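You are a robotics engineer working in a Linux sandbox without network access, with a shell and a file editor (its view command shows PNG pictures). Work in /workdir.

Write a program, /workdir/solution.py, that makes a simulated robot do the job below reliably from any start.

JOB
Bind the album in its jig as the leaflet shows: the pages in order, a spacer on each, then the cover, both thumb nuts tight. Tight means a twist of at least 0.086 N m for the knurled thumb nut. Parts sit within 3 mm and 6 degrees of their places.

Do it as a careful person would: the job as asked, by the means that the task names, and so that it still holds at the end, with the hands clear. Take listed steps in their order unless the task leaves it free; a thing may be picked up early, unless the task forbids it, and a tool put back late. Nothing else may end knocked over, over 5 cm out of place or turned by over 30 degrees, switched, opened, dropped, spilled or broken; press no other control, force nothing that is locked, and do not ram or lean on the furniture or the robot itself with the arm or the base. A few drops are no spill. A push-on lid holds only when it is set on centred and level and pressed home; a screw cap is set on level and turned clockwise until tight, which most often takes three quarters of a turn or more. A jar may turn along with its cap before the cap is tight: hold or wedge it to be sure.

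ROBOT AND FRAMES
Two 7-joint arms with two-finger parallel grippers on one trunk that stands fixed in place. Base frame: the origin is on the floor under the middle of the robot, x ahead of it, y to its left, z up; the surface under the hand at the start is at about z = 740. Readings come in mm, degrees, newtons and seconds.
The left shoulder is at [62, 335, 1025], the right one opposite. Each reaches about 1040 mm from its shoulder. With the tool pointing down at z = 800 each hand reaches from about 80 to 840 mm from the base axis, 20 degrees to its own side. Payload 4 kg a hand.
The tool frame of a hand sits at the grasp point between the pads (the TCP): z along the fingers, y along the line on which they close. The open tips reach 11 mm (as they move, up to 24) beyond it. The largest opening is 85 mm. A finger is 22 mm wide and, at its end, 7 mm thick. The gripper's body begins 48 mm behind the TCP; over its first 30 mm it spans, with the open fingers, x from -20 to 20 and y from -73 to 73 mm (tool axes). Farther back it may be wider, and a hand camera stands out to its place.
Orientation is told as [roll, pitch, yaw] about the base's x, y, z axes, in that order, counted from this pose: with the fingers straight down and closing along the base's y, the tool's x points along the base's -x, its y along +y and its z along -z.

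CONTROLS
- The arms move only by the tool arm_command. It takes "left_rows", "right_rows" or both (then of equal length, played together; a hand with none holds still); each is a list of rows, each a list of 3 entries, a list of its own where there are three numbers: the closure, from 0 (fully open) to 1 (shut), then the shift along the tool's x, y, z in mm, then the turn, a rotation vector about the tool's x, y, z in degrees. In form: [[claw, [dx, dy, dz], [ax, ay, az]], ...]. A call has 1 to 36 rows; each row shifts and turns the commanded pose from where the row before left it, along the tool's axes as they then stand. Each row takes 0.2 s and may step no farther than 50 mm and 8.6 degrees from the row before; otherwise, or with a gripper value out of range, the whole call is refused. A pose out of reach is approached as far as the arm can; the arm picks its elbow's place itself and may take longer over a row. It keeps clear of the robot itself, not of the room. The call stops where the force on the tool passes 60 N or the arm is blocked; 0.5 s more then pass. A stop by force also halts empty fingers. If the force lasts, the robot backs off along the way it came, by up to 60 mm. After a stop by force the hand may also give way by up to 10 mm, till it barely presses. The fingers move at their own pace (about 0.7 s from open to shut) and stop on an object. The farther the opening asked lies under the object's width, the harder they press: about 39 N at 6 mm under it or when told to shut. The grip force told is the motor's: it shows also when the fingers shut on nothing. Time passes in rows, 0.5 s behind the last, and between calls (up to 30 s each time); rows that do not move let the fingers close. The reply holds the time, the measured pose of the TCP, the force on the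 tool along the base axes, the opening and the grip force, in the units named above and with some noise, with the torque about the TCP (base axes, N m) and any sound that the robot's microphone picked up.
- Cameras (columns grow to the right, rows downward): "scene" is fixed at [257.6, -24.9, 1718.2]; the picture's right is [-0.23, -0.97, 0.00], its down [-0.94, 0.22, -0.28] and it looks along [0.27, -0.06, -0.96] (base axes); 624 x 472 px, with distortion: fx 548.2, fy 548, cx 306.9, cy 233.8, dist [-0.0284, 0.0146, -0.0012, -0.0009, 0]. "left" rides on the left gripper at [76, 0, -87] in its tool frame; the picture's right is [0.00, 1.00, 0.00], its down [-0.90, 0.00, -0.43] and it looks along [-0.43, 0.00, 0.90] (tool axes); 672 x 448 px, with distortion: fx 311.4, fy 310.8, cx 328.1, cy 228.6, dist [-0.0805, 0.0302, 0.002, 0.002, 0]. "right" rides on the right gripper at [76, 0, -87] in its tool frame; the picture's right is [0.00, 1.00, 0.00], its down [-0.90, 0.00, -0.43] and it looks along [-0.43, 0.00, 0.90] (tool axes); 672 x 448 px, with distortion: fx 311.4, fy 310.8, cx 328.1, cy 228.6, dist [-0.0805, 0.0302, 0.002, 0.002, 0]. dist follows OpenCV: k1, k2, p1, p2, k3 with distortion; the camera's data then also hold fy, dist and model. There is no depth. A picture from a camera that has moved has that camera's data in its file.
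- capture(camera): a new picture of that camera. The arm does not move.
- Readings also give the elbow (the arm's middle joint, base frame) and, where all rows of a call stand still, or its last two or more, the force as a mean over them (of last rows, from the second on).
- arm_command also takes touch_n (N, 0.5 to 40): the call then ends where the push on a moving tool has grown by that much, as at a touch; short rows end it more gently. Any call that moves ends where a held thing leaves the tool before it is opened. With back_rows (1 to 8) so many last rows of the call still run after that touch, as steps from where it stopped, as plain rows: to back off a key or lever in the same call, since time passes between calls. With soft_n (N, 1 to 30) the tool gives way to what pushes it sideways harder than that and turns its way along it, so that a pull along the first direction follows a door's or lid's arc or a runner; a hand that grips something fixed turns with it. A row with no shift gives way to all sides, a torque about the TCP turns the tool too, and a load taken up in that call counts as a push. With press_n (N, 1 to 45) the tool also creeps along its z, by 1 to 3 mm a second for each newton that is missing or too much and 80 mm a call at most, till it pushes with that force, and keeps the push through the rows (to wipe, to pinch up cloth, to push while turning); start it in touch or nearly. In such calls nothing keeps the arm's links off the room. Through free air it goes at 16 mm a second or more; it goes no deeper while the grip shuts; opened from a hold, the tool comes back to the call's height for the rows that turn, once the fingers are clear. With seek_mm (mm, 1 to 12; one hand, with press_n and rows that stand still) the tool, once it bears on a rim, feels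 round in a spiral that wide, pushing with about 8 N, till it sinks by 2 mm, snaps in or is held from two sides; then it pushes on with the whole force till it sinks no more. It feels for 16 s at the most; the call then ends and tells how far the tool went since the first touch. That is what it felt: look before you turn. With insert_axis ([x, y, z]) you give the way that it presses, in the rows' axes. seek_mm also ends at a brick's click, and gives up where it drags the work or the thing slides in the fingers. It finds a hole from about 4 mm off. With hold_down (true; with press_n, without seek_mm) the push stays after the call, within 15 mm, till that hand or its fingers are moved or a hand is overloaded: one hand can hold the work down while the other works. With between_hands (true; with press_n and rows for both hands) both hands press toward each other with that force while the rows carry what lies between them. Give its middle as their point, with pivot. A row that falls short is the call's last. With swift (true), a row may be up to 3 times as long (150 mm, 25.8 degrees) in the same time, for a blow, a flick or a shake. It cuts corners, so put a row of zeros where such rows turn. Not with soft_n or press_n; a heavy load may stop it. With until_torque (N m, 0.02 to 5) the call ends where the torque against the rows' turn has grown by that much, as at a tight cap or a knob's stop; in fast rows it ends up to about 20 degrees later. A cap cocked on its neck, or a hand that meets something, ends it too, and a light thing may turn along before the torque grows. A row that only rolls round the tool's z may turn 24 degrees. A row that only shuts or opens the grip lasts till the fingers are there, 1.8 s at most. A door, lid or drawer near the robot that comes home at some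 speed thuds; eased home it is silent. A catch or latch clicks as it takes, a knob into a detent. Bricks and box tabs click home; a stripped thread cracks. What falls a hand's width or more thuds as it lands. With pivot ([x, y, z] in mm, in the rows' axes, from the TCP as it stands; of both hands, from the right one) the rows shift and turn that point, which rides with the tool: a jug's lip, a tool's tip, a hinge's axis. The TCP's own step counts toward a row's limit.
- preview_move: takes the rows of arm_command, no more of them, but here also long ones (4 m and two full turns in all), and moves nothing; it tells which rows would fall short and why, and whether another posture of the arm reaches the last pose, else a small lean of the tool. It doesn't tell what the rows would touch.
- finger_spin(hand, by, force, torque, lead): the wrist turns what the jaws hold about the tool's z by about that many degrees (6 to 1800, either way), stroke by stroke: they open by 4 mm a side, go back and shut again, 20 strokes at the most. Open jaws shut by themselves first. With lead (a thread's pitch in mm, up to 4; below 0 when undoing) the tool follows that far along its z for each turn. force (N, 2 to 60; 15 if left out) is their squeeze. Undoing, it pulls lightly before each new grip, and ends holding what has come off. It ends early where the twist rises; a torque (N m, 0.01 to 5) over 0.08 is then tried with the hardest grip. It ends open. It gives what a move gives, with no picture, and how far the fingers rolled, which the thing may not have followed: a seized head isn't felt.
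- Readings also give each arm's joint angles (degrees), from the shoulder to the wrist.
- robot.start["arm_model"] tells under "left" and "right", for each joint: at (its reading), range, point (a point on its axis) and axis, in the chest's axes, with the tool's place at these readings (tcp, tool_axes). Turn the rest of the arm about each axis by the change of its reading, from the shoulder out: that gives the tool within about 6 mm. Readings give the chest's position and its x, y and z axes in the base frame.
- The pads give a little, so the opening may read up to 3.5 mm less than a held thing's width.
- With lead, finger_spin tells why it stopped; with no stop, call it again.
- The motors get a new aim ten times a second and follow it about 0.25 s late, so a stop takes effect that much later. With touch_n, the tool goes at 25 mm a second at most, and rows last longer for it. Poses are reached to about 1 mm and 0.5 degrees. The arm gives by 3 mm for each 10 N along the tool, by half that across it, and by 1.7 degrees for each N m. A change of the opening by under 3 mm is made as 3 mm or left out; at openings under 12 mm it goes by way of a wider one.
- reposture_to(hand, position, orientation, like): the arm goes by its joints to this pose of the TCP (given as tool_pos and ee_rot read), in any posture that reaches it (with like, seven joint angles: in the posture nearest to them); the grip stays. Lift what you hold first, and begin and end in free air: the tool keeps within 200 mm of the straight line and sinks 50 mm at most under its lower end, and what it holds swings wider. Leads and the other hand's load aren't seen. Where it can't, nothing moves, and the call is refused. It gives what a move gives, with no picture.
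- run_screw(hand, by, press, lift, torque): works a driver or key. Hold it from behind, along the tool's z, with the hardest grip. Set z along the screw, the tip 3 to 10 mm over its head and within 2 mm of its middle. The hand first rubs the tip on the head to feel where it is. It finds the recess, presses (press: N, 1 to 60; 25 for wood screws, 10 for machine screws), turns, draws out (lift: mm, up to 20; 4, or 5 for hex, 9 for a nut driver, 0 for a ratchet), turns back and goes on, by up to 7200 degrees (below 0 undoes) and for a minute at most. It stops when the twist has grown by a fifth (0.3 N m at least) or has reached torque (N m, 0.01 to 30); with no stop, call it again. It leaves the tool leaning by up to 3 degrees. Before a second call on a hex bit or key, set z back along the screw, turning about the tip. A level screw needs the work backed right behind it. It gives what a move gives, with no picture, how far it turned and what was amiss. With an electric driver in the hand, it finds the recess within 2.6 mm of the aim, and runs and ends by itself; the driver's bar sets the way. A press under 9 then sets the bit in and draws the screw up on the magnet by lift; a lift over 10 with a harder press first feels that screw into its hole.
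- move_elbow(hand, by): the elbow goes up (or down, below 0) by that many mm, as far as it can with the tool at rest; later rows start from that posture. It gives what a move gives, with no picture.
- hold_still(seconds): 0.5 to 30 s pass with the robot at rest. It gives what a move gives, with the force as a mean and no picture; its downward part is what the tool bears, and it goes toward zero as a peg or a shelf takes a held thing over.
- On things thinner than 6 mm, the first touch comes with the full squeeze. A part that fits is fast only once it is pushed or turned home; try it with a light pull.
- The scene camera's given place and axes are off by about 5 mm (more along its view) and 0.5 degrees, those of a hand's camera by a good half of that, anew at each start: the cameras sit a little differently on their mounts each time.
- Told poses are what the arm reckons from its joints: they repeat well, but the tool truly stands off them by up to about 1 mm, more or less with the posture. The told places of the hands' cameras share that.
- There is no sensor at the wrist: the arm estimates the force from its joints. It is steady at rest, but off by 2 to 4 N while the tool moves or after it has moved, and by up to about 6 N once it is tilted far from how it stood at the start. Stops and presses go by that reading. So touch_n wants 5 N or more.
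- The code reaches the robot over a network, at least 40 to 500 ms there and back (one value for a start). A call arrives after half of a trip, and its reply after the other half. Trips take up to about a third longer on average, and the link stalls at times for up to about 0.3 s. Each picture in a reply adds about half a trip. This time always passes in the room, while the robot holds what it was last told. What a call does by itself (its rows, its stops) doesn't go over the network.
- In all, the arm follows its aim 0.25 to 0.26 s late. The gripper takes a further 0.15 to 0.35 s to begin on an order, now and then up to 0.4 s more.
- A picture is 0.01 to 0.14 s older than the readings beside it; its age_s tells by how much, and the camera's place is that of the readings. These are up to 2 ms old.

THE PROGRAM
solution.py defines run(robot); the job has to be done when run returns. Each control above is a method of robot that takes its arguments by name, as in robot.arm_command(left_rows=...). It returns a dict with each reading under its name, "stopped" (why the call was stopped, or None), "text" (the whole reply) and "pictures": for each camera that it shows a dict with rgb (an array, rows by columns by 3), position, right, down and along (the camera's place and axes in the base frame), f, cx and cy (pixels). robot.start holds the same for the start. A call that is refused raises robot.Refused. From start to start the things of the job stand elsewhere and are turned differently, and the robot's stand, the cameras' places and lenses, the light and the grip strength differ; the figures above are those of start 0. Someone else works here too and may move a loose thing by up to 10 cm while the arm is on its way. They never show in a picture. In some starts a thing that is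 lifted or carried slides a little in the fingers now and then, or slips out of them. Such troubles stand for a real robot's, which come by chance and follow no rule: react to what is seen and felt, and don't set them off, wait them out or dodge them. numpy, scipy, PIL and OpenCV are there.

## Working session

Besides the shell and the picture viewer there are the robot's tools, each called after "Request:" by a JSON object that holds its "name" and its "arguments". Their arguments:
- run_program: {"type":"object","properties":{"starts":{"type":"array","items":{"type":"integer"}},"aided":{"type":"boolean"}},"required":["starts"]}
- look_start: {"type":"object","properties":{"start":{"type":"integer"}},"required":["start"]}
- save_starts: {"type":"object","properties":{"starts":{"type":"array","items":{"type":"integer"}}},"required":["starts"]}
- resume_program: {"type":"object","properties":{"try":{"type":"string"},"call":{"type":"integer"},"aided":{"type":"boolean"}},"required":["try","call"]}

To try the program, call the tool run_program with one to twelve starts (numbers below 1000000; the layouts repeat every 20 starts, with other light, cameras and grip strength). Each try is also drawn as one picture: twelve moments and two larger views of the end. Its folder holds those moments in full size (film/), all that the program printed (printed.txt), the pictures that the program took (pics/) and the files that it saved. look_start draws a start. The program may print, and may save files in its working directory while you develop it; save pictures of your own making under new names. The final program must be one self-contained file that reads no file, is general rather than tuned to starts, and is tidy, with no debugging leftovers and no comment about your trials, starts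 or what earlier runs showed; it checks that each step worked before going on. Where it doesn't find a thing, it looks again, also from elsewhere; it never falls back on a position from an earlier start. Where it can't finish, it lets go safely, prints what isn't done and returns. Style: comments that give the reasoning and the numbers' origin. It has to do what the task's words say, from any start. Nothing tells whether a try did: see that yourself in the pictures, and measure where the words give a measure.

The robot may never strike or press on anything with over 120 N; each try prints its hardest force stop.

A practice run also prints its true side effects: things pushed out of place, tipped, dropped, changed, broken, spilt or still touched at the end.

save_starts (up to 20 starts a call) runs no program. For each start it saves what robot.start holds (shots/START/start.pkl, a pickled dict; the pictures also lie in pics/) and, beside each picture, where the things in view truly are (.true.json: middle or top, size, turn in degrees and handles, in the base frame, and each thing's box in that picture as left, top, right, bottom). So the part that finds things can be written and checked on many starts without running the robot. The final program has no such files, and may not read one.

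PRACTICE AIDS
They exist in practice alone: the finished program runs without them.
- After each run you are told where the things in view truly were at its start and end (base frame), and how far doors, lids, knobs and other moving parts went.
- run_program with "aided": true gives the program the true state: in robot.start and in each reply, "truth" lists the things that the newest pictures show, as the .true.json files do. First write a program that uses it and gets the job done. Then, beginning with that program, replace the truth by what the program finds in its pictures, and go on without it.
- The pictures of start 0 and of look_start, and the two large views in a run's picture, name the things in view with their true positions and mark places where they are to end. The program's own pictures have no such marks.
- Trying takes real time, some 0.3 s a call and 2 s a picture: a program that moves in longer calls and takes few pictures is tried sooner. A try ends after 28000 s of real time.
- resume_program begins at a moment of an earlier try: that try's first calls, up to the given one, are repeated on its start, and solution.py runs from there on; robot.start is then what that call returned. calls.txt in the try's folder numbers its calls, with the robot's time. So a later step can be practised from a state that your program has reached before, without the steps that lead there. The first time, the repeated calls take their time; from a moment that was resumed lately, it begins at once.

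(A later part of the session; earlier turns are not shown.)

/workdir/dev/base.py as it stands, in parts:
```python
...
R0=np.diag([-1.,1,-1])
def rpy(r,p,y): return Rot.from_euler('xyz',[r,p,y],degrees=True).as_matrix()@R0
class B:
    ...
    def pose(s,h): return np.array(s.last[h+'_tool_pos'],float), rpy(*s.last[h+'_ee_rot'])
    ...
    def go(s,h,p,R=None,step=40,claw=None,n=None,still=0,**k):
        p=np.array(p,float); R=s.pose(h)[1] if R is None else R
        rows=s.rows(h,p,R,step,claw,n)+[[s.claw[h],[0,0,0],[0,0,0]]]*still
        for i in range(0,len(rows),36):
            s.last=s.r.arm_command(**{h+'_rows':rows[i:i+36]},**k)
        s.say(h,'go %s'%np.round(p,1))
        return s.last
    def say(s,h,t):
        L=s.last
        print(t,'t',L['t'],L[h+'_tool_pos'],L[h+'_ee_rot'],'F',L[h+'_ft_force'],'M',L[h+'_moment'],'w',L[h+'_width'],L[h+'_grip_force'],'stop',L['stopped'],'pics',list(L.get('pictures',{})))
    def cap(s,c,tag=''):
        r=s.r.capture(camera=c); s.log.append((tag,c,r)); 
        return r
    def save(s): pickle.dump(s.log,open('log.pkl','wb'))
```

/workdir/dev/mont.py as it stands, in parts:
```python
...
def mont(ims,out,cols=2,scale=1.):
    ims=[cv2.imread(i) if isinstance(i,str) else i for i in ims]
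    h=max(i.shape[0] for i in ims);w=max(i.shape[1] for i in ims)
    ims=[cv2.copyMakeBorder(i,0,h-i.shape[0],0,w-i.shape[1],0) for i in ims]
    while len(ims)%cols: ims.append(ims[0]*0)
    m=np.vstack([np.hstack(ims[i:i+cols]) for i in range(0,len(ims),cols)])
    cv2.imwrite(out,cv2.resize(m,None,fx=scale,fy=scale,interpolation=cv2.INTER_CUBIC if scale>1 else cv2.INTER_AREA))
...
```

View /tmp/a.png

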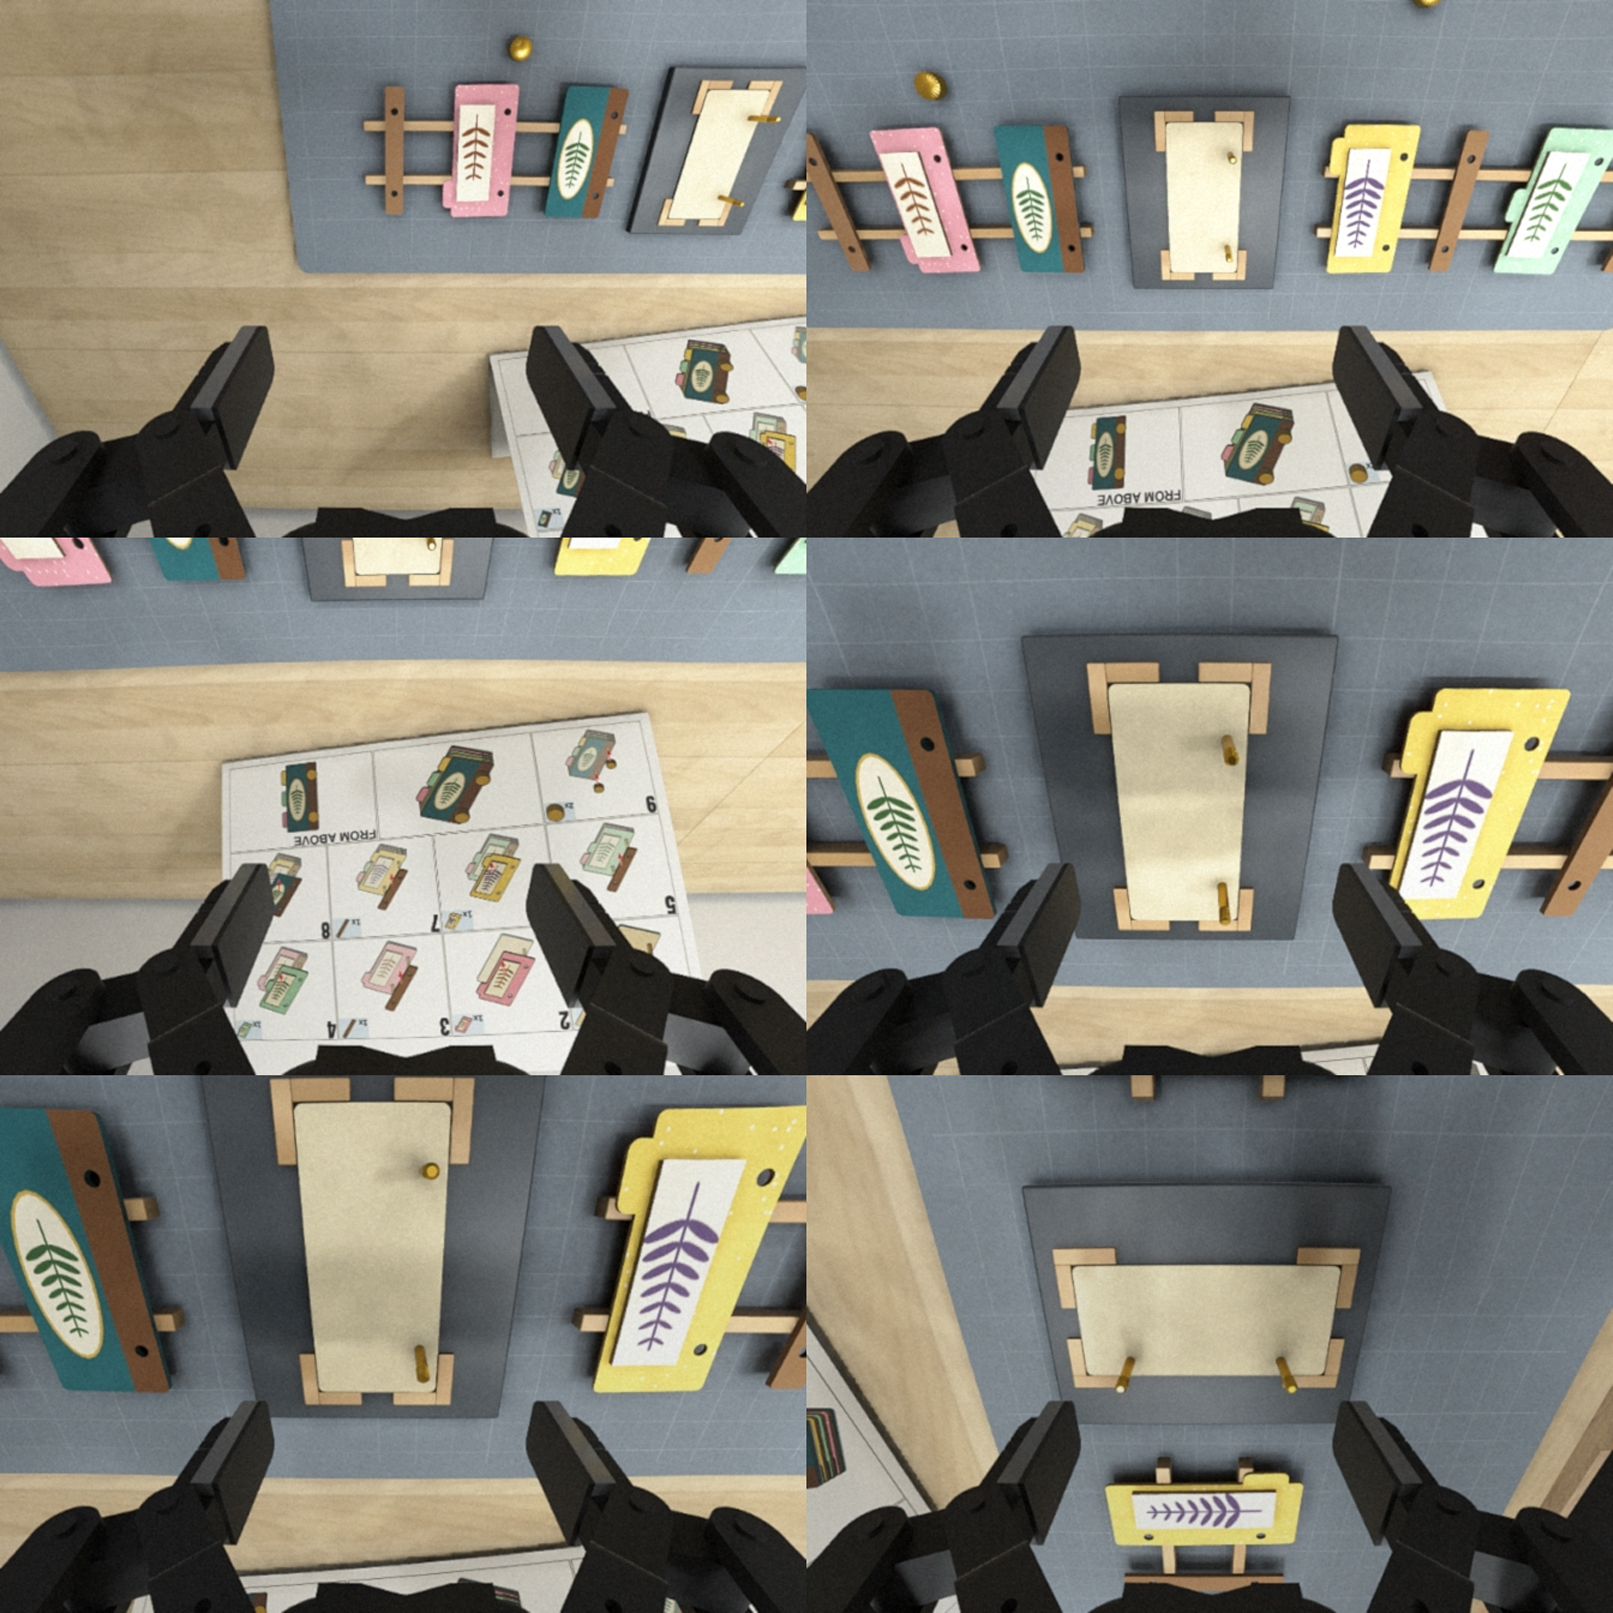

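View /tmp/b.png

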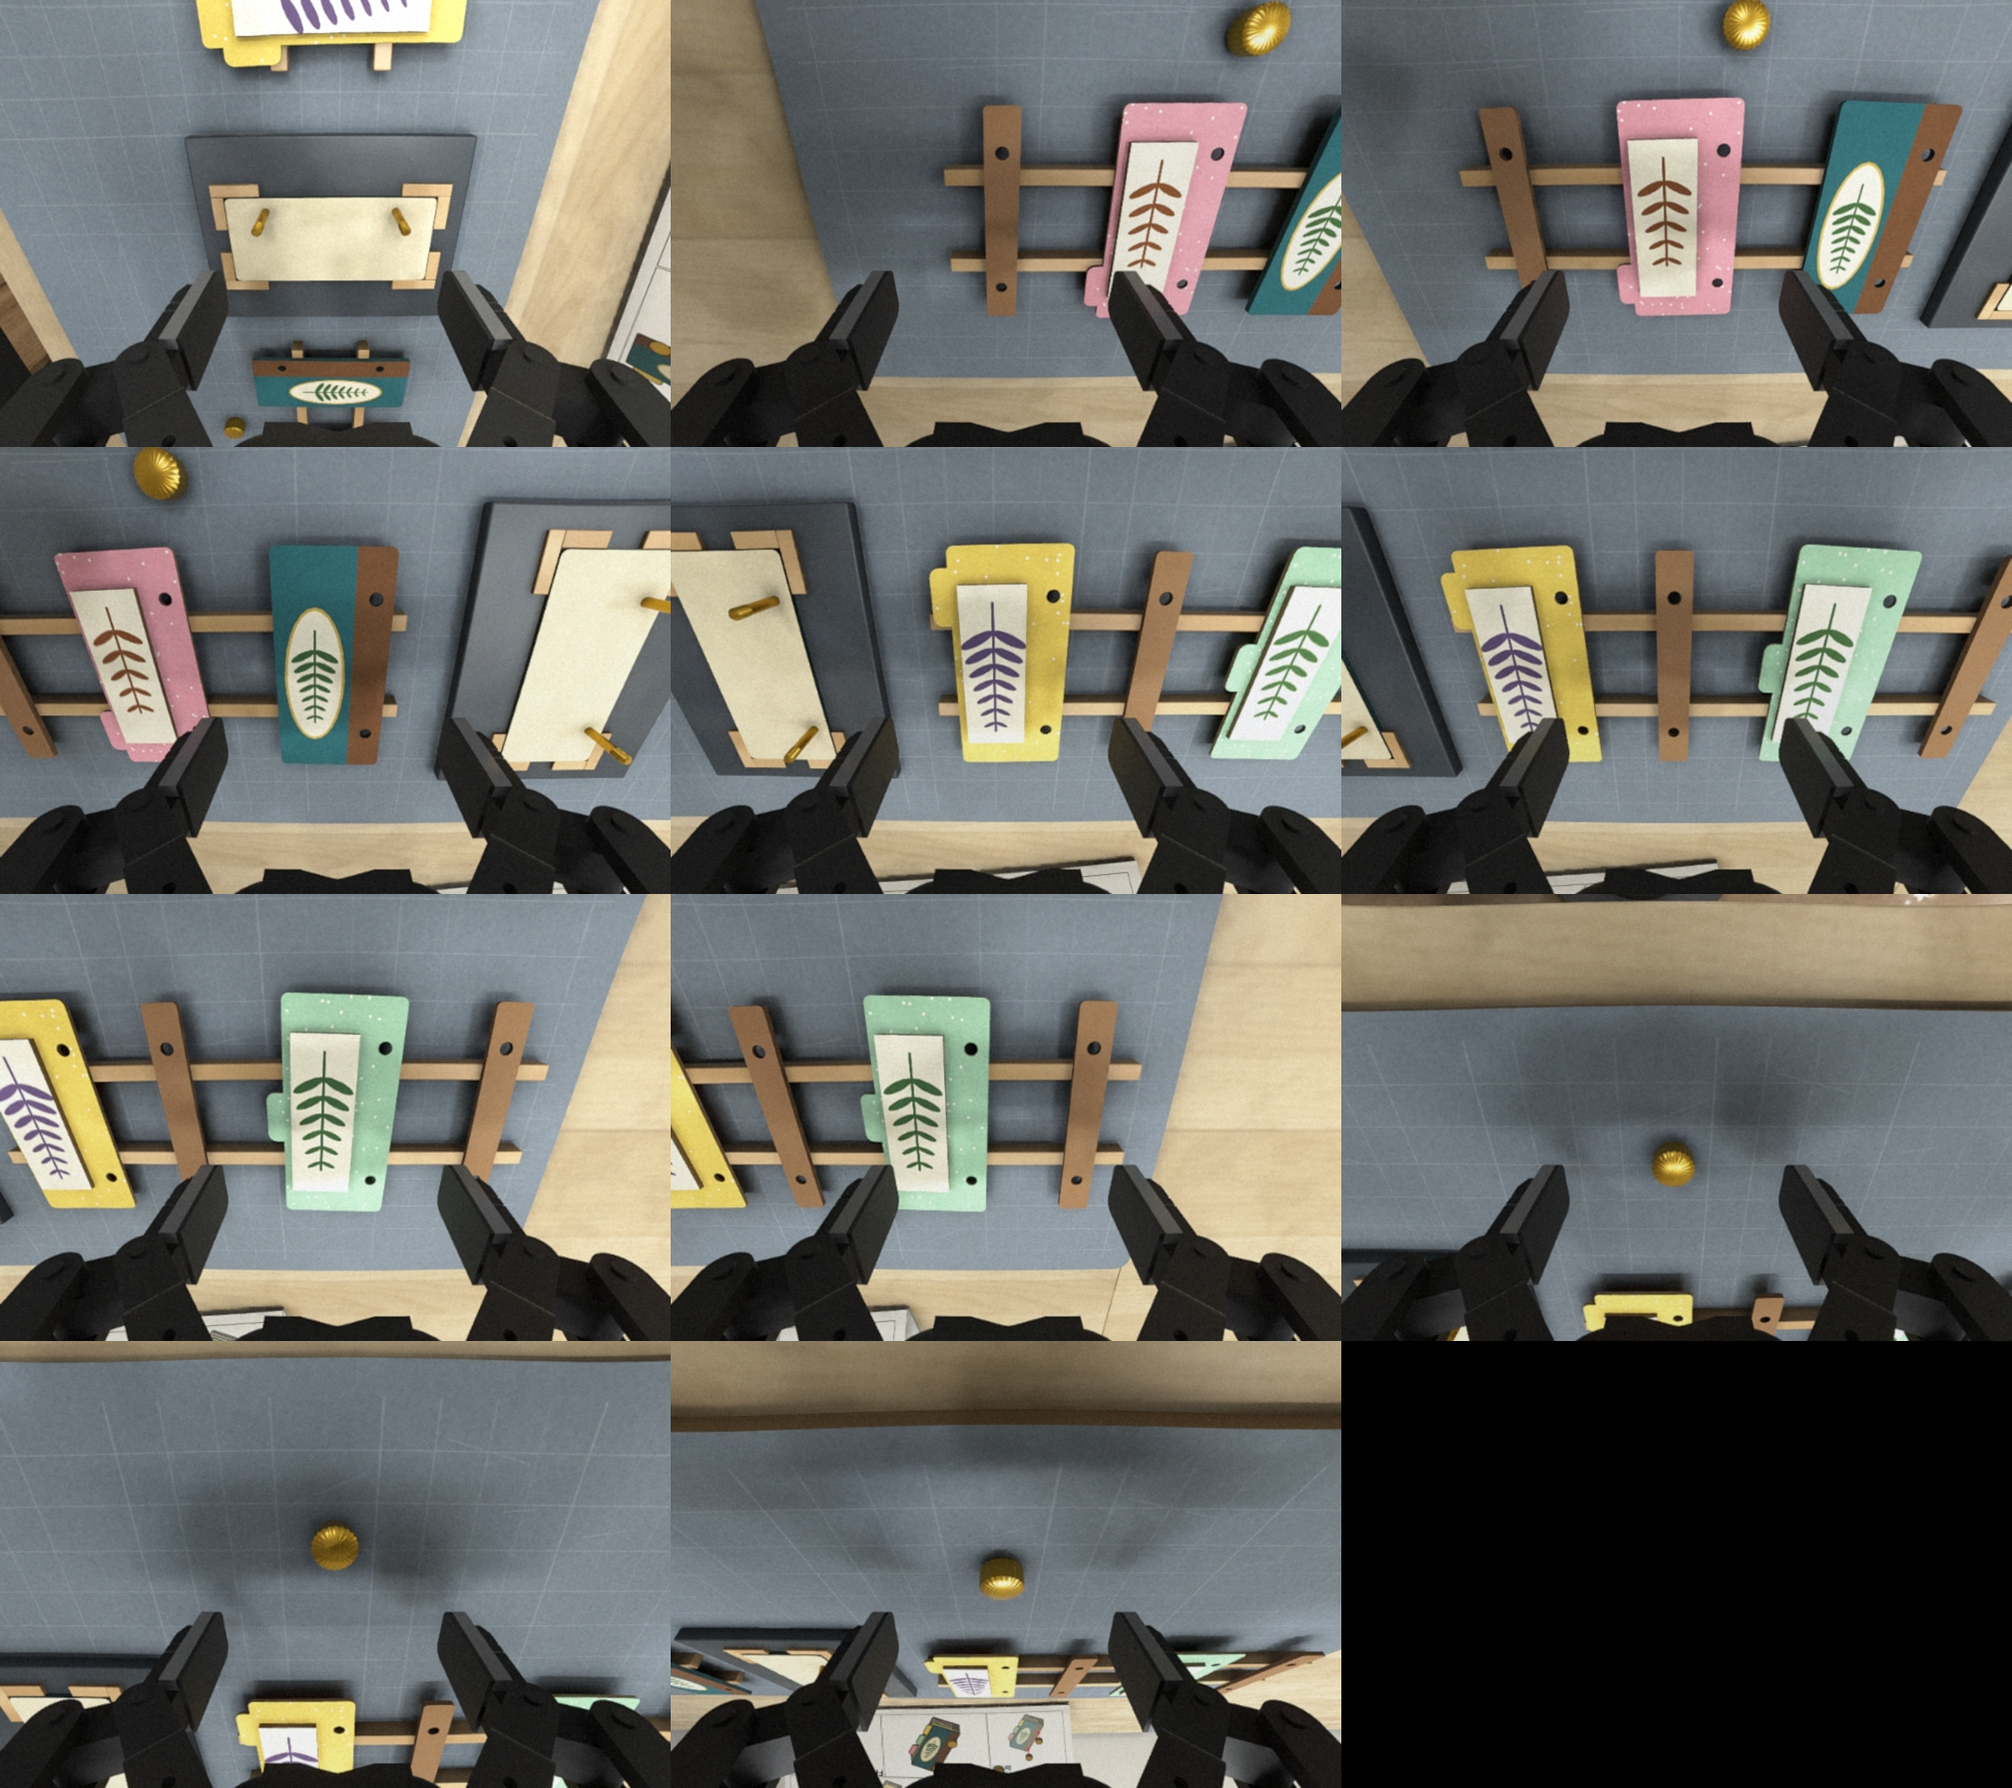

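```bash
cd /workdir; cat > dev/cam.py <<'E'
import numpy as np, cv2, pickle
from scipy.spatial.transform import Rotation as Rot
class Cam:
    def __init__(s,pic,corr=np.zeros(6)):
        s.rgb=pic['rgb']; s.p0=np.array(pic['position'],float)
        A=np.array([pic['right'],pic['down'],pic['along']],float).T
        u,_,vt=np.linalg.svd(A); s.R0=u@vt
        s.f=np.array([pic['f'],pic.get('fy',pic['f'])]); s.c=np.array([pic['cx'],pic['cy']]); s.k=np.array(pic.get('dist',np.zeros(5)),float)
        s.set(corr)
    def set(s,c):
        s.p=s.p0+s.R0@c[:3]; s.R=s.R0@Rot.from_rotvec(np.radians(c[3:6])).as_matrix(); return s
    def proj(s,P):
        q=(np.asarray(P,float)-s.p)@s.R; z=np.maximum(q[...,2],1e-3); x=q[...,0]/z;y=q[...,1]/z
        r2=np.minimum(x*x+y*y,4);k1,k2,p1,p2,k3=s.k; g=1+r2*(k1+r2*(k2+r2*k3))
        return np.stack([x*g+2*p1*x*y+p2*(r2+2*x*x),y*g+p1*(r2+2*y*y)+2*p2*x*y],-1)*s.f+s.c
    def ray(s,uv):
        K=np.array([[s.f[0],0,s.c[0]],[0,s.f[1],s.c[1]],[0,0,1]])
        n=cv2.undistortPointsIter(np.array(uv,float).reshape(-1,1,2),K,s.k,None,None,(3,30,1e-9)).reshape(-1,2)
        return np.c_[n,np.ones(len(n))]@s.R.T
    def at(s,uv,z):
        d=s.ray(uv); return s.p+d*((z-s.p[2])/d[:,2])[:,None]
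    def ortho(s,x0,x1,y0,y1,z,res):
        X,Y=np.meshgrid(np.arange(x0,x1,res),np.arange(y0,y1,res),indexing='ij')
        uv=s.proj(np.stack([X,Y,X*0+z],-1)).astype(np.float32)
        return cv2.remap(s.rgb,uv[...,0],uv[...,1],cv2.INTER_CUBIC)
E
cat > /tmp/t.py <<'E'
import sys; sys.path.insert(0,'dev')
from cam import *; from mont import mont
L=pickle.load(open('runs/003_start0/log.pkl','rb'))
ims=[]
for i,(u0,v0) in [(2,(352,180)),(2,(346,305)),(3,(358,80)),(3,(351,240)),(4,(265,248)),(4,(403,248)),(5,(260,222)),(5,(402,222)),(7,(383,150)),(7,(376,283)),(14,(333,272)),(15,(332,237))]:
    im=L[i][2]['pictures']['right']['rgb'][v0-30:v0+30,u0-30:u0+30,::-1]
    ims.append(cv2.resize(im,None,fx=7,fy=7,interpolation=cv2.INTER_CUBIC))
mont(ims,'/tmp/a.png',4)
print([l[0] for l in L])
E
python3 /tmp/t.py
```

```text
['jig950', 'leaflet', 'jig820', 'jig820', 'jig830y90', 'jig830y-90', 'part-378', 'part-302', 'part-205', 'part44', 'part117', 'part191', 'part270', 'nut', 'nut', 'nut']
```

View /tmp/a.png

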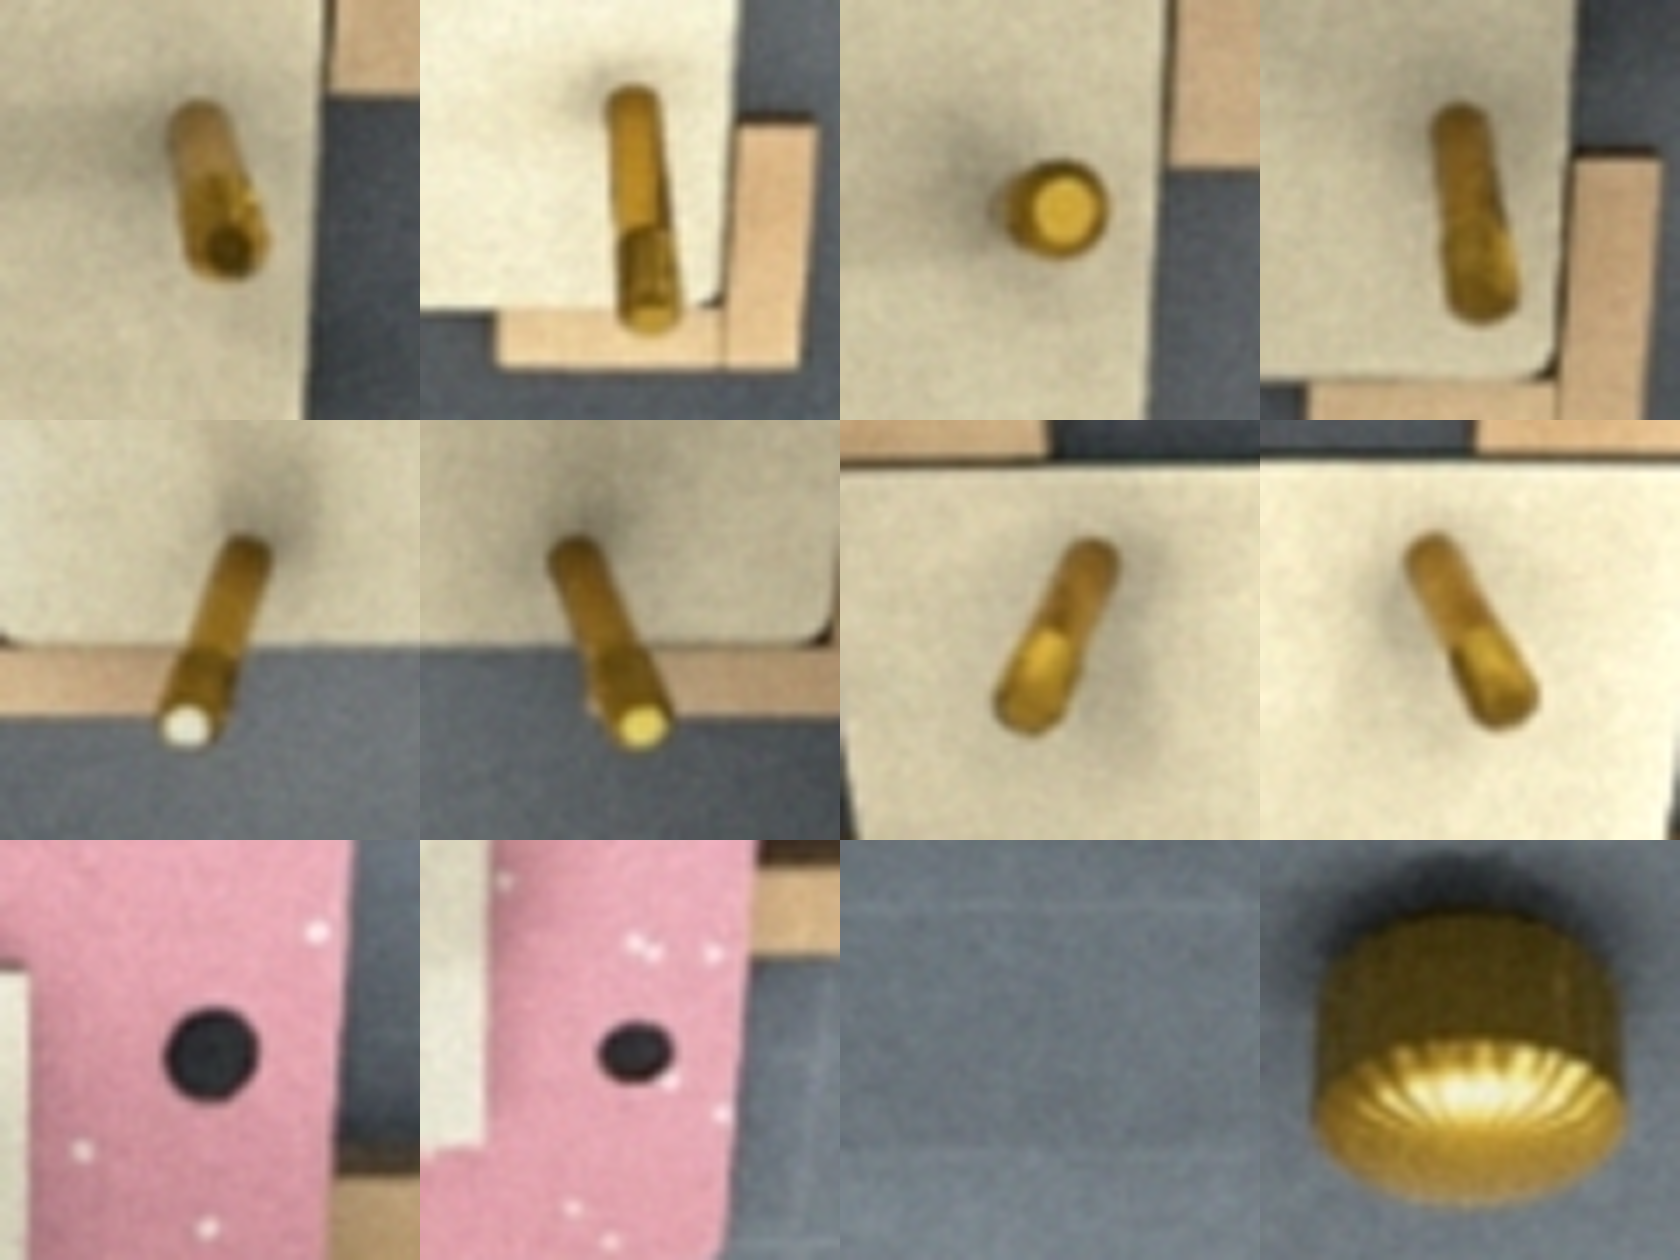

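```bash
cd /workdir; cat > /tmp/t.py <<'E'
import sys; sys.path.insert(0,'dev')
from cam import *; from mont import mont
from scipy.optimize import least_squares
L=pickle.load(open('runs/003_start0/log.pkl','rb'))
cams=[Cam(l[2]['pictures']['right']) for l in L]
H=[]
for y,off,yaw in [(-378,0,0),(-302,23,2),(-205,19,-1),(44,23,1),(117,0,0),(191,23,-2),(270,0,0)]:
    a=np.radians(yaw)
    for sx in(-35,35): H.append([520+sx*np.cos(a)-off*np.sin(a),y+sx*np.sin(a)+off*np.cos(a),761])
H=np.array(H)
corr=np.zeros(6)
for it in range(3):
    obs=[]
    for ci,c in enumerate(cams[:13]):
        c.set(corr)
        for hi,h in enumerate(H):
            uv=c.proj(h)
            if not(15<uv[0]<655 and 15<uv[1]<300): continue
            if uv[1]>262 and not 240<uv[0]<430: continue
            o=c.ortho(h[0]-8,h[0]+8,h[1]-8,h[1]+8,761,.1).astype(float).max(2)
            th=(np.percentile(o,2)+np.median(o))/2
            n,lab,st,ce=cv2.connectedComponentsWithStats((o<th).astype(np.uint8))
            for k in range(1,n):
                if 2200<st[k,4]<4200 and abs(st[k,2]-st[k,3])<10 and st[k,4]>.72*st[k,2]*st[k,3]:
                    P=np.array([h[0]-8+ce[k,1]*.1,h[1]-8+ce[k,0]*.1,761]); obs.append((ci,hi,c.proj(P),np.sqrt(st[k,4]/np.pi)*.2))
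    def res(x):
        for c in cams:c.set(x[:6])
        P=np.c_[x[7:].reshape(-1,2),np.full(len(H),x[6])]
        return np.r_[np.concatenate([cams[ci].proj(P[hi])-uv for ci,hi,uv,_ in obs]),x[:3]/3*.2,x[3:6]/.3*.2,(x[6]-761)*2]
    s=least_squares(res,np.r_[corr,761,H[:,:2].ravel()],loss='soft_l1',f_scale=.3)
    corr=s.x[:6];H[:,:2]=s.x[7:].reshape(-1,2)
    print(len(obs),s.x[:7].round(2),np.sqrt(np.mean(s.fun**2)))
print(np.sqrt(np.diag(np.linalg.inv(s.jac.T@s.jac)))[:7]*.2)
for o,r in zip(obs,s.fun.reshape(-1)[:2*len(obs)].reshape(-1,2)): print(o[0],o[1],o[2].round(0),round(o[3],2),r.round(2),end=' | ')
print();print(H.round(2)); print(np.linalg.norm(H[::2]-H[1::2],axis=1))
np.save('/tmp/corr0.npy',corr)
ims=[]
def grid(im,x0,y0,res):
    im=np.ascontiguousarray(im[...,::-1])
    for k in range(0,im.shape[0],int(10/res)): cv2.line(im,(0,k),(12,k),(0,0,255)); cv2.putText(im,str(int(x0+k*res)),(14,k+4),0,.4,(0,0,255))
    for k in range(0,im.shape[1],int(10/res)): cv2.line(im,(k,0),(k,12),(0,0,255)); cv2.putText(im,str(int(y0+k*res)),(k-8,24),0,.4,(0,0,255))
    return im
for ci,y,z in [(7,-302,761),(11,191,761),(9,44,761),(8,-205,761)]:
    ims.append(grid(cams[ci].ortho(450,590,y-40,y+40,z,.2),-70,-40,.2))
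mont(ims,'/tmp/a.png',4)
ims=[grid(cams[2].ortho(430,610,-150,-10,760,.2),-90,-70,.2),grid(cams[10].ortho(430,610,117-70,117+70,761,.2),-90,-70,.2)]
mont(ims,'/tmp/b.png',2)
E
python3 /tmp/t.py
```

```text
37 [ 3.90e-01 -4.40e-01 -2.04e+00 -7.00e-01 -3.00e-01  1.00e-02  7.61e+02] 0.4955516001527307
42 [ 2.10e-01 -5.30e-01 -2.18e+00 -7.10e-01 -3.90e-01 -2.00e-02  7.61e+02] 0.501135997741374
42 [ 2.10e-01 -5.30e-01 -2.19e+00 -7.10e-01 -3.90e-01 -2.00e-02  7.61e+02] 0.5014881103265163
[2.98258663 2.78826738 1.33514234 0.0330235  0.02022704 0.01652919
 0.0999618 ]
0 1 [ 37. 207.] 5.68 [-0.08  0.07] | 0 2 [109. 132.] 5.38 [-0.79 -0.12] | 0 4 [210. 130.] 5.34 [-0.24 -0.12] | 0 5 [220. 206.] 5.35 [-0.19  0.31] | 0 6 [498. 130.] 5.64 [0.23 0.08] | 0 7 [483. 206.] 5.5 [-0.12  0.08] | 0 8 [554. 132.] 5.79 [-0.54 -0.05] | 0 9 [532. 207.] 5.66 [-0.58 -0.03] | 0 11 [623. 209.] 5.64 [0.26 0.21] | 2 4 [100. 172.] 5.89 [-0.39  0.31] | 2 6 [604. 172.] 5.95 [-0.39  0.01] | 3 4 [76. 86.] 5.92 [0.85 0.03] | 3 5 [118. 230.] 5.84 [ 1.19 -0.05] | 3 6 [638.  85.] 5.94 [ 1.44 -0.86] | 3 7 [583. 228.] 5.89 [ 0.4  -0.56] | 6 0 [332. 153.] 5.95 [0.43 0.29] | 6 1 [331. 288.] 5.88 [ 0.04 -0.02] | 6 2 [548. 154.] 6.01 [ 1.95 -0.01] | 7 0 [165. 154.] 5.81 [-0.57 -0.18] | 7 2 [383. 150.] 5.99 [-0.6  -0.03] | 7 3 [376. 283.] 5.82 [0. 0.] | 8 2 [165. 152.] 5.82 [0.14 0.22] | 8 4 [377. 153.] 6.1 [ 0.03 -0.22] | 8 5 [365. 287.] 5.94 [-0.23 -0.23] | 9 6 [383. 149.] 5.84 [-0.03  0.43] | 9 7 [375. 283.] 5.86 [-0.14  0.15] | 9 8 [496. 152.] 6.06 [-0.67  0.01] | 10 6 [220. 151.] 5.83 [-0.2   1.23] | 10 7 [242. 284.] 5.7 [-0.04  0.25] | 10 8 [333. 151.] 5.83 [-0.16  0.87] | 10 9 [333. 286.] 5.77 [ 0.16 -0.03] | 10 10 [549. 155.] 6.05 [0.37 1.11] | 11 6 [ 63. 156.] 5.81 [ 0.01 -0.25] | 11 8 [167. 155.] 6.1 [ 0.67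 -0.74] | 11 10 [386. 154.] 5.86 [-0.38 -0.39] | 11 11 [371. 287.] 5.72 [-0.43 -0.48] | 11 12 [507. 155.] 6.01 [-0.72 -0.24] | 12 8 [ 88. 158.] 5.92 [ 1.59 -0.53] | 12 10 [300. 155.] 5.78 [0.01 0.  ] | 12 11 [301. 287.] 5.62 [0.16 0.22] | 12 12 [424. 154.] 5.99 [0.6  0.18] | 12 13 [406. 287.] 5.82 [-0. -0.] | 
[[ 482.55 -376.9   761.  ]
 [ 555.12 -377.43  761.  ]
 [ 482.01 -278.51  761.  ]
 [ 553.94 -276.38  761.  ]
 [ 482.97 -183.93  761.  ]
 [ 555.51 -185.38  761.  ]
 [ 482.26   68.03  761.  ]
 [ 554.12   69.15  761.  ]
 [ 482.62  118.68  761.  ]
 [ 554.89  118.84  761.  ]
 [ 483.24  217.08  761.  ]
 [ 555.38  214.5   761.  ]
 [ 482.85  272.29  761.  ]
 [ 555.29  271.98  761.  ]]
[72.56999787 71.96571245 72.55533659 71.86897198 72.26813517 72.18385675
 72.43845345]
```

View /tmp/a.png

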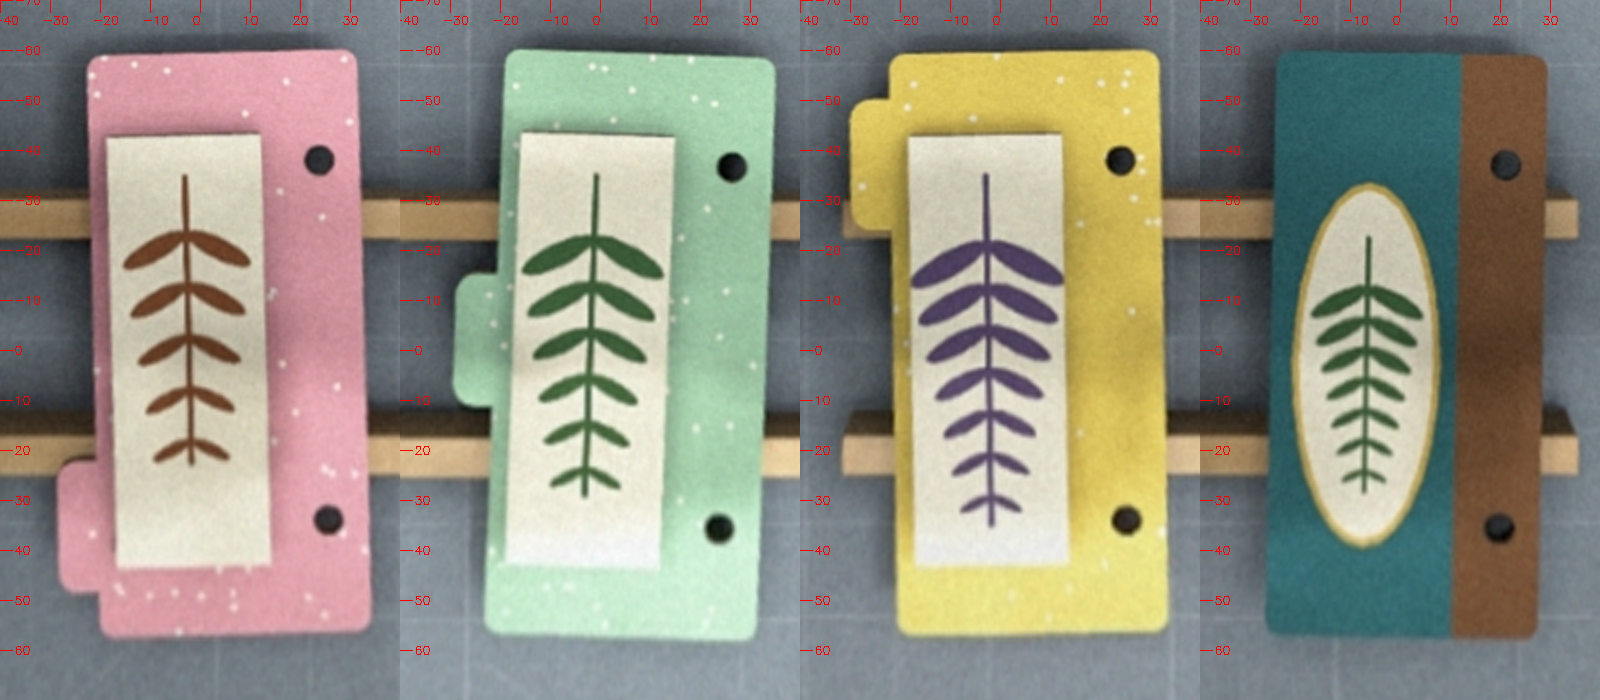

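View /tmp/b.png

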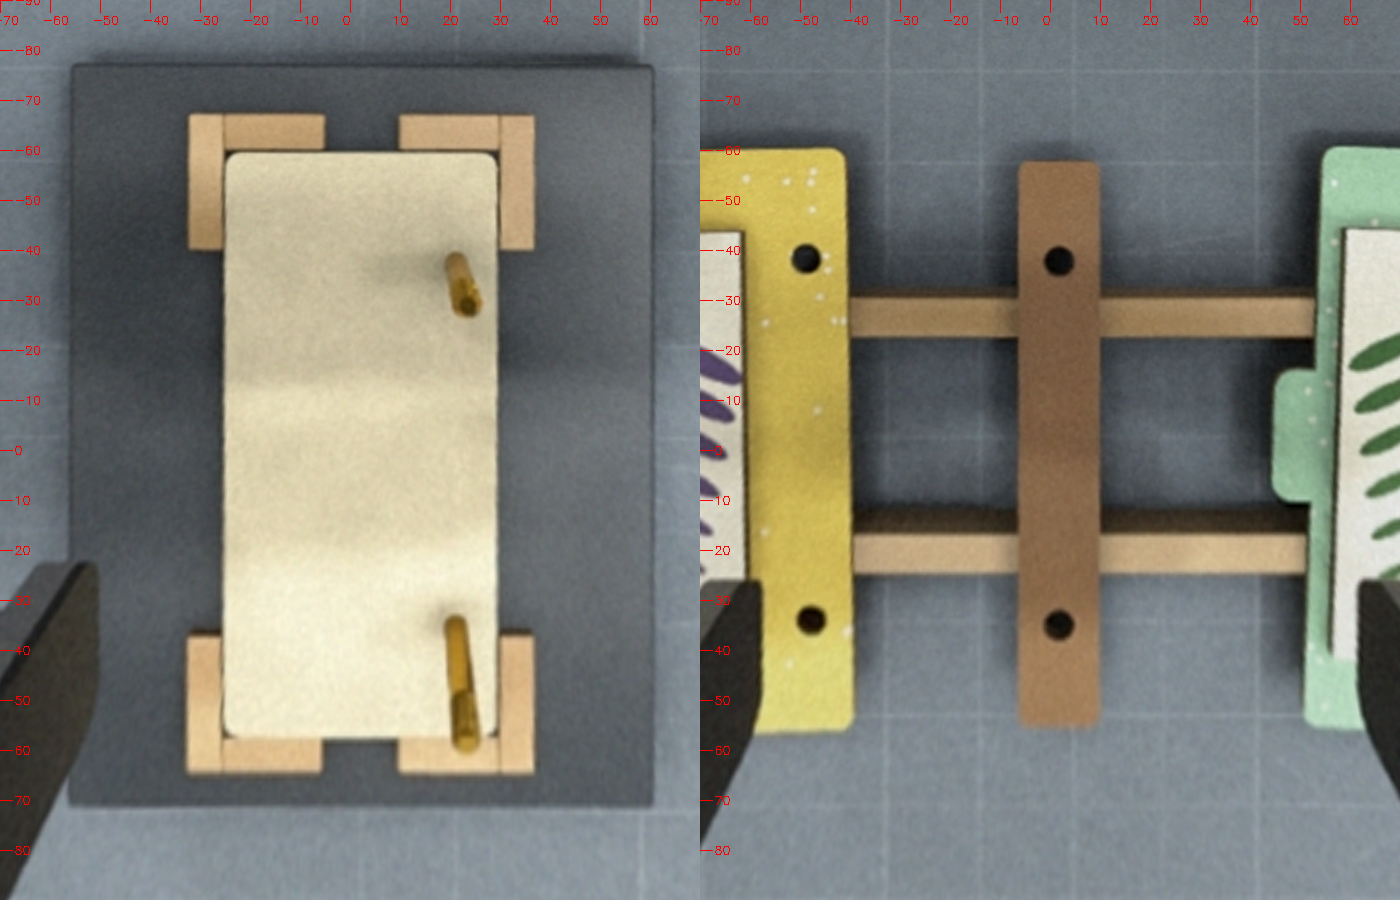

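```bash
cd /workdir; cat > dev/e2.py <<'E'
def cl(w): return float(np.clip(1-w/85.,0,1))
def tip(w): return 24-57.15+np.sqrt(57.15**2-(w/2-5.2)**2)
def run(robot):
    b=B(robot)
    r=b.go('left',[400,450,1050])
    h='right'
    b.go(h,[400,-150,850],rpy(0,0,0))
    for w in (85,62,54,30,16,0):
        b.go(h,[400,-150,748+tip(w)+8],rpy(0,0,0),claw=cl(w),still=4)
        b.cap(h,'w%d'%w)
        r=b.go(h,[400,-150,748+tip(w)-5],rpy(0,0,0),step=1,touch_n=6)
        r=b.last=robot.hold_still(seconds=.5); b.say(h,'  still')
        print('  W',w,r[h+'_width'],'tip',r[h+'_tool_pos'][2]-748,'model',tip(r[h+'_width']),'F',r[h+'_ft_force'][2])
        b.go(h,[400,-150,790])
    def place(y,yaw,vc,w,k):
        # y: truth of the hole line, vc: grip middle across
        a=np.radians(yaw); p=np.array([520-vc*np.sin(a),y+vc*np.cos(a)])
        b.go(h,[*p,830],rpy(0,0,yaw),claw=cl(w+16))
        b.go(h,[*p,757+tip(w)],rpy(0,0,yaw),step=15,still=1)
        b.cap(h,'pre')
        b.go(h,[*p,757+tip(w)],rpy(0,0,yaw),claw=cl(w-4),still=5)
        b.cap(h,'grip')
        b.go(h,[*p,757+tip(w)+36],rpy(0,0,yaw),step=15)
        b.cap(h,'lift')
        b.go(h,[520,-61+vc-25,757+tip(w)+34],rpy(0,0,0),step=30)
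        b.cap(h,'beside')
        b.go(h,[520,-61+vc,757+tip(w)+31],rpy(0,0,0),step=30,still=1)
        b.cap(h,'over')
        r=b.go(h,[520,-61+vc,757+tip(w)+2+3*k],rpy(0,0,0),step=2,touch_n=6); print(r['text'].split('chest')[0][-300:])
        b.cap(h,'down')
        b.go(h,b.pose(h)[0],claw=cl(w+8),still=4)
        b.go(h,[520,-61+vc,830],step=15)
        r=b.cap(h,'after')
        print([t for t in r['truth'] if abs(t['centre'][1]+75)<30 and 'board' not in t['name']])
    place(-279,2,-19,54,0)
    place(-378,0,0,16,1)
    place(214,-2,-23,62,2)
    place(117,0,0,16,3)
    place(67,1,-19,54,4)
    b.save()
E
cat dev/base.py dev/e2.py > solution.py
```

```text
(no output)
```

Request:
{"name": "run_program", "arguments": {"starts": [0], "aided": true}}

```text
start 0: the program ran to its end; ended at 131 s after 112 calls; force stops 0; side effects: none; picture: runs/004_start0/film.png
truly, at the start (base frame, mm): pink album page middle [520.0, -302.0, 760.0], turned -88.0 degrees; spacer strip middle [520.0, 117.0, 759.0], turned -90.0 degrees; green album page middle [520.0, 191.0, 760.0], turned -92.0 degrees; spacer strip middle [520.0, 270.0, 759.0], turned -90.0 degrees; yellow album page middle [520.0, 44.0, 760.0], turned -89.0 degrees; spacer strip middle [520.0, -378.0, 759.0], turned -90.0 degrees; front cover middle [520.0, -205.0, 759.0], turned -91.0 degrees; knurled thumb nut middle [380.0, 63.0, 754.0], turned 29.0 degrees; knurled thumb nut middle [434.0, -274.0, 754.0], turned 7.0 degrees; back cover middle [520.0, -80.0, 771.0], turned -90.0 degrees; album project board middle [480.0, -80.0, 750.0], turned -90.0 degrees
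truly, at the end (base frame, mm): pink album page middle [520.0, -85.0, 762.0], turned -90.0 degrees; spacer strip middle [520.0, 117.0, 759.0], turned -90.0 degrees; green album page middle [520.0, 191.0, 760.0], turned -92.0 degrees; spacer strip middle [520.0, 270.0, 759.0], turned -90.0 degrees; yellow album page middle [520.0, 44.0, 760.0], turned -89.0 degrees; spacer strip middle [520.0, -61.0, 763.0], turned -90.0 degrees; front cover middle [520.0, -205.0, 759.0], turned -91.0 degrees; knurled thumb nut middle [380.0, 63.0, 754.0], turned 29.0 degrees; knurled thumb nut middle [434.0, -274.0, 754.0], turned 7.0 degrees; back cover middle [520.0, -80.0, 771.0], turned -90.0 degrees; album project board middle [480.0, -80.0, 750.0], turned -90.0 degrees; album leaflet middle [822.0, -41.0, 873.0], turned -82.0 degrees
 0.0, -0.1] F [-1.8, -0.1, 0.4] M [0.09, -0.44, 0.16] w 24.1 0.0 stop None pics []
[{'name': 'pink album page', 'centre': [520.0, -85.0, 762.0], 'size': [62.0, 116.0, 5.0], 'yaw': -90.0, 'tilt': 0, 'foot_top_z': [760.0, 765.0]}, {'name': 'spacer strip', 'centre': [520.0, -61.0, 763.0], 'size': [16.0, 112.0, 3.0], 'yaw': -90.0, 'tilt': 0, 'foot_top_z': [762.0, 765.0]}, {'name': 'back cover', 'centre': [520.0, -80.0, 771.0], 'size': [54.0, 116.0, 29.0], 'yaw': -90.0, 'tilt': 0, 'foot_top_z': [757.0, 786.0]}]
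go [520.3  48.  830. ] t 118.0 [518.8, 46.9, 829.8] [0.6, -0.2, 1.5] F [-2.1, -1.4, 2.1] M [0.12, -0.18, 0.07] w 70.6 0.1 stop None pics []
go [520.3  48.  776.7] t 118.8 [519.1, 46.5, 829.8] [0.6, -0.2, 1.5] F [-2.1, -1.6, 2.2] M [0.14, -0.19, 0.08] w 70.6 0.0 stop None pics []
go [520.3  48.  776.7] t 120.0 [517.7, 49.1, 794.2] [0.2, 0.0, 2.0] F [-0.6, 0.2, 2.8] M [0.02, -0.19, 0.23] w 50.4 0.0 stop None pics []
go [520.3  48.  812.7] t 121.2 [518.5, 47.9, 799.7] [0.1, -0.1, 2.0] F [-1.4, 0.7, 1.7] M [-0.1, -0.4, 0.08] w 50.4 0.0 stop None pics []
go [ 520.  -105.   810.7] t 123.2 [519.1, -105.1, 810.6] [0.2, -0.2, -0.2] F [-1.0, 1.2, 2.3] M [-0.33, -0.2, 0.19] w 50.4 0.1 stop None pics []
go [520.  -80.  807.7] t 124.5 [520.1, -80.4, 808.1] [-0.3, 0.4, 0.2] F [-0.8, 0.4, 0.5] M [0.02, -0.13, 0.07] w 50.4 0.0 stop None pics []
go [520.  -80.  790.7] t 127.2 [519.9, -79.6, 791.0] [0.1, -0.2, -0.3] F [0.0, 0.1, 3.4] M [0.12, 0.09, 0.14] w 50.4 0.0 stop None pics []
ght_ee_rot: [0.1, -0.2, -0.3]
right_ft_force: [0.0, 0.1, 3.4]
right_moment: [0.12, 0.09, 0.14]
right_width: 50.4
right_grip_force: 0.0
right_joint angles: [67.1, 82.5, 96.3, 91.0, -82.5, 96.0, -155.6]
right_elbow: [233.9, 50.0, 1072.9]
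right joints allow a turn about the tool's z of: [20.0, -360.0]

go [519.9 -79.6 791. ] t 129.4 [520.0, -79.6, 791.2] [0.1, -0.2, -0.3] F [0.0, 0.1, 3.5] M [0.11, 0.09, 0.14] w 62.3 0.0 stop None pics []
go [520. -80. 830.] t 130.6 [519.8, -80.1, 829.2] [0.1, -0.2, -0.3] F [-1.9, -0.1, 1.7] M [0.01, -0.12, 0.21] w 62.3 0.1 stop None pics []
[{'name': 'pink album page', 'centre': [520.0, -85.0, 762.0], 'size': [62.0, 116.0, 5.0], 'yaw': -90.0, 'tilt': 0, 'foot_top_z': [760.0, 765.0]}, {'name': 'spacer strip', 'centre': [520.0, -61.0, 763.0], 'size': [16.0, 112.0, 3.0], 'yaw': -90.0, 'tilt': 0, 'foot_top_z': [762.0, 765.0]}, {'name': 'back cover', 'centre': [520.0, -80.0, 771.0], 'size': [54.0, 116.0, 29.0], 'yaw': -90.0, 'tilt': 0, 'foot_top_z': [757.0, 786.0]}]
```

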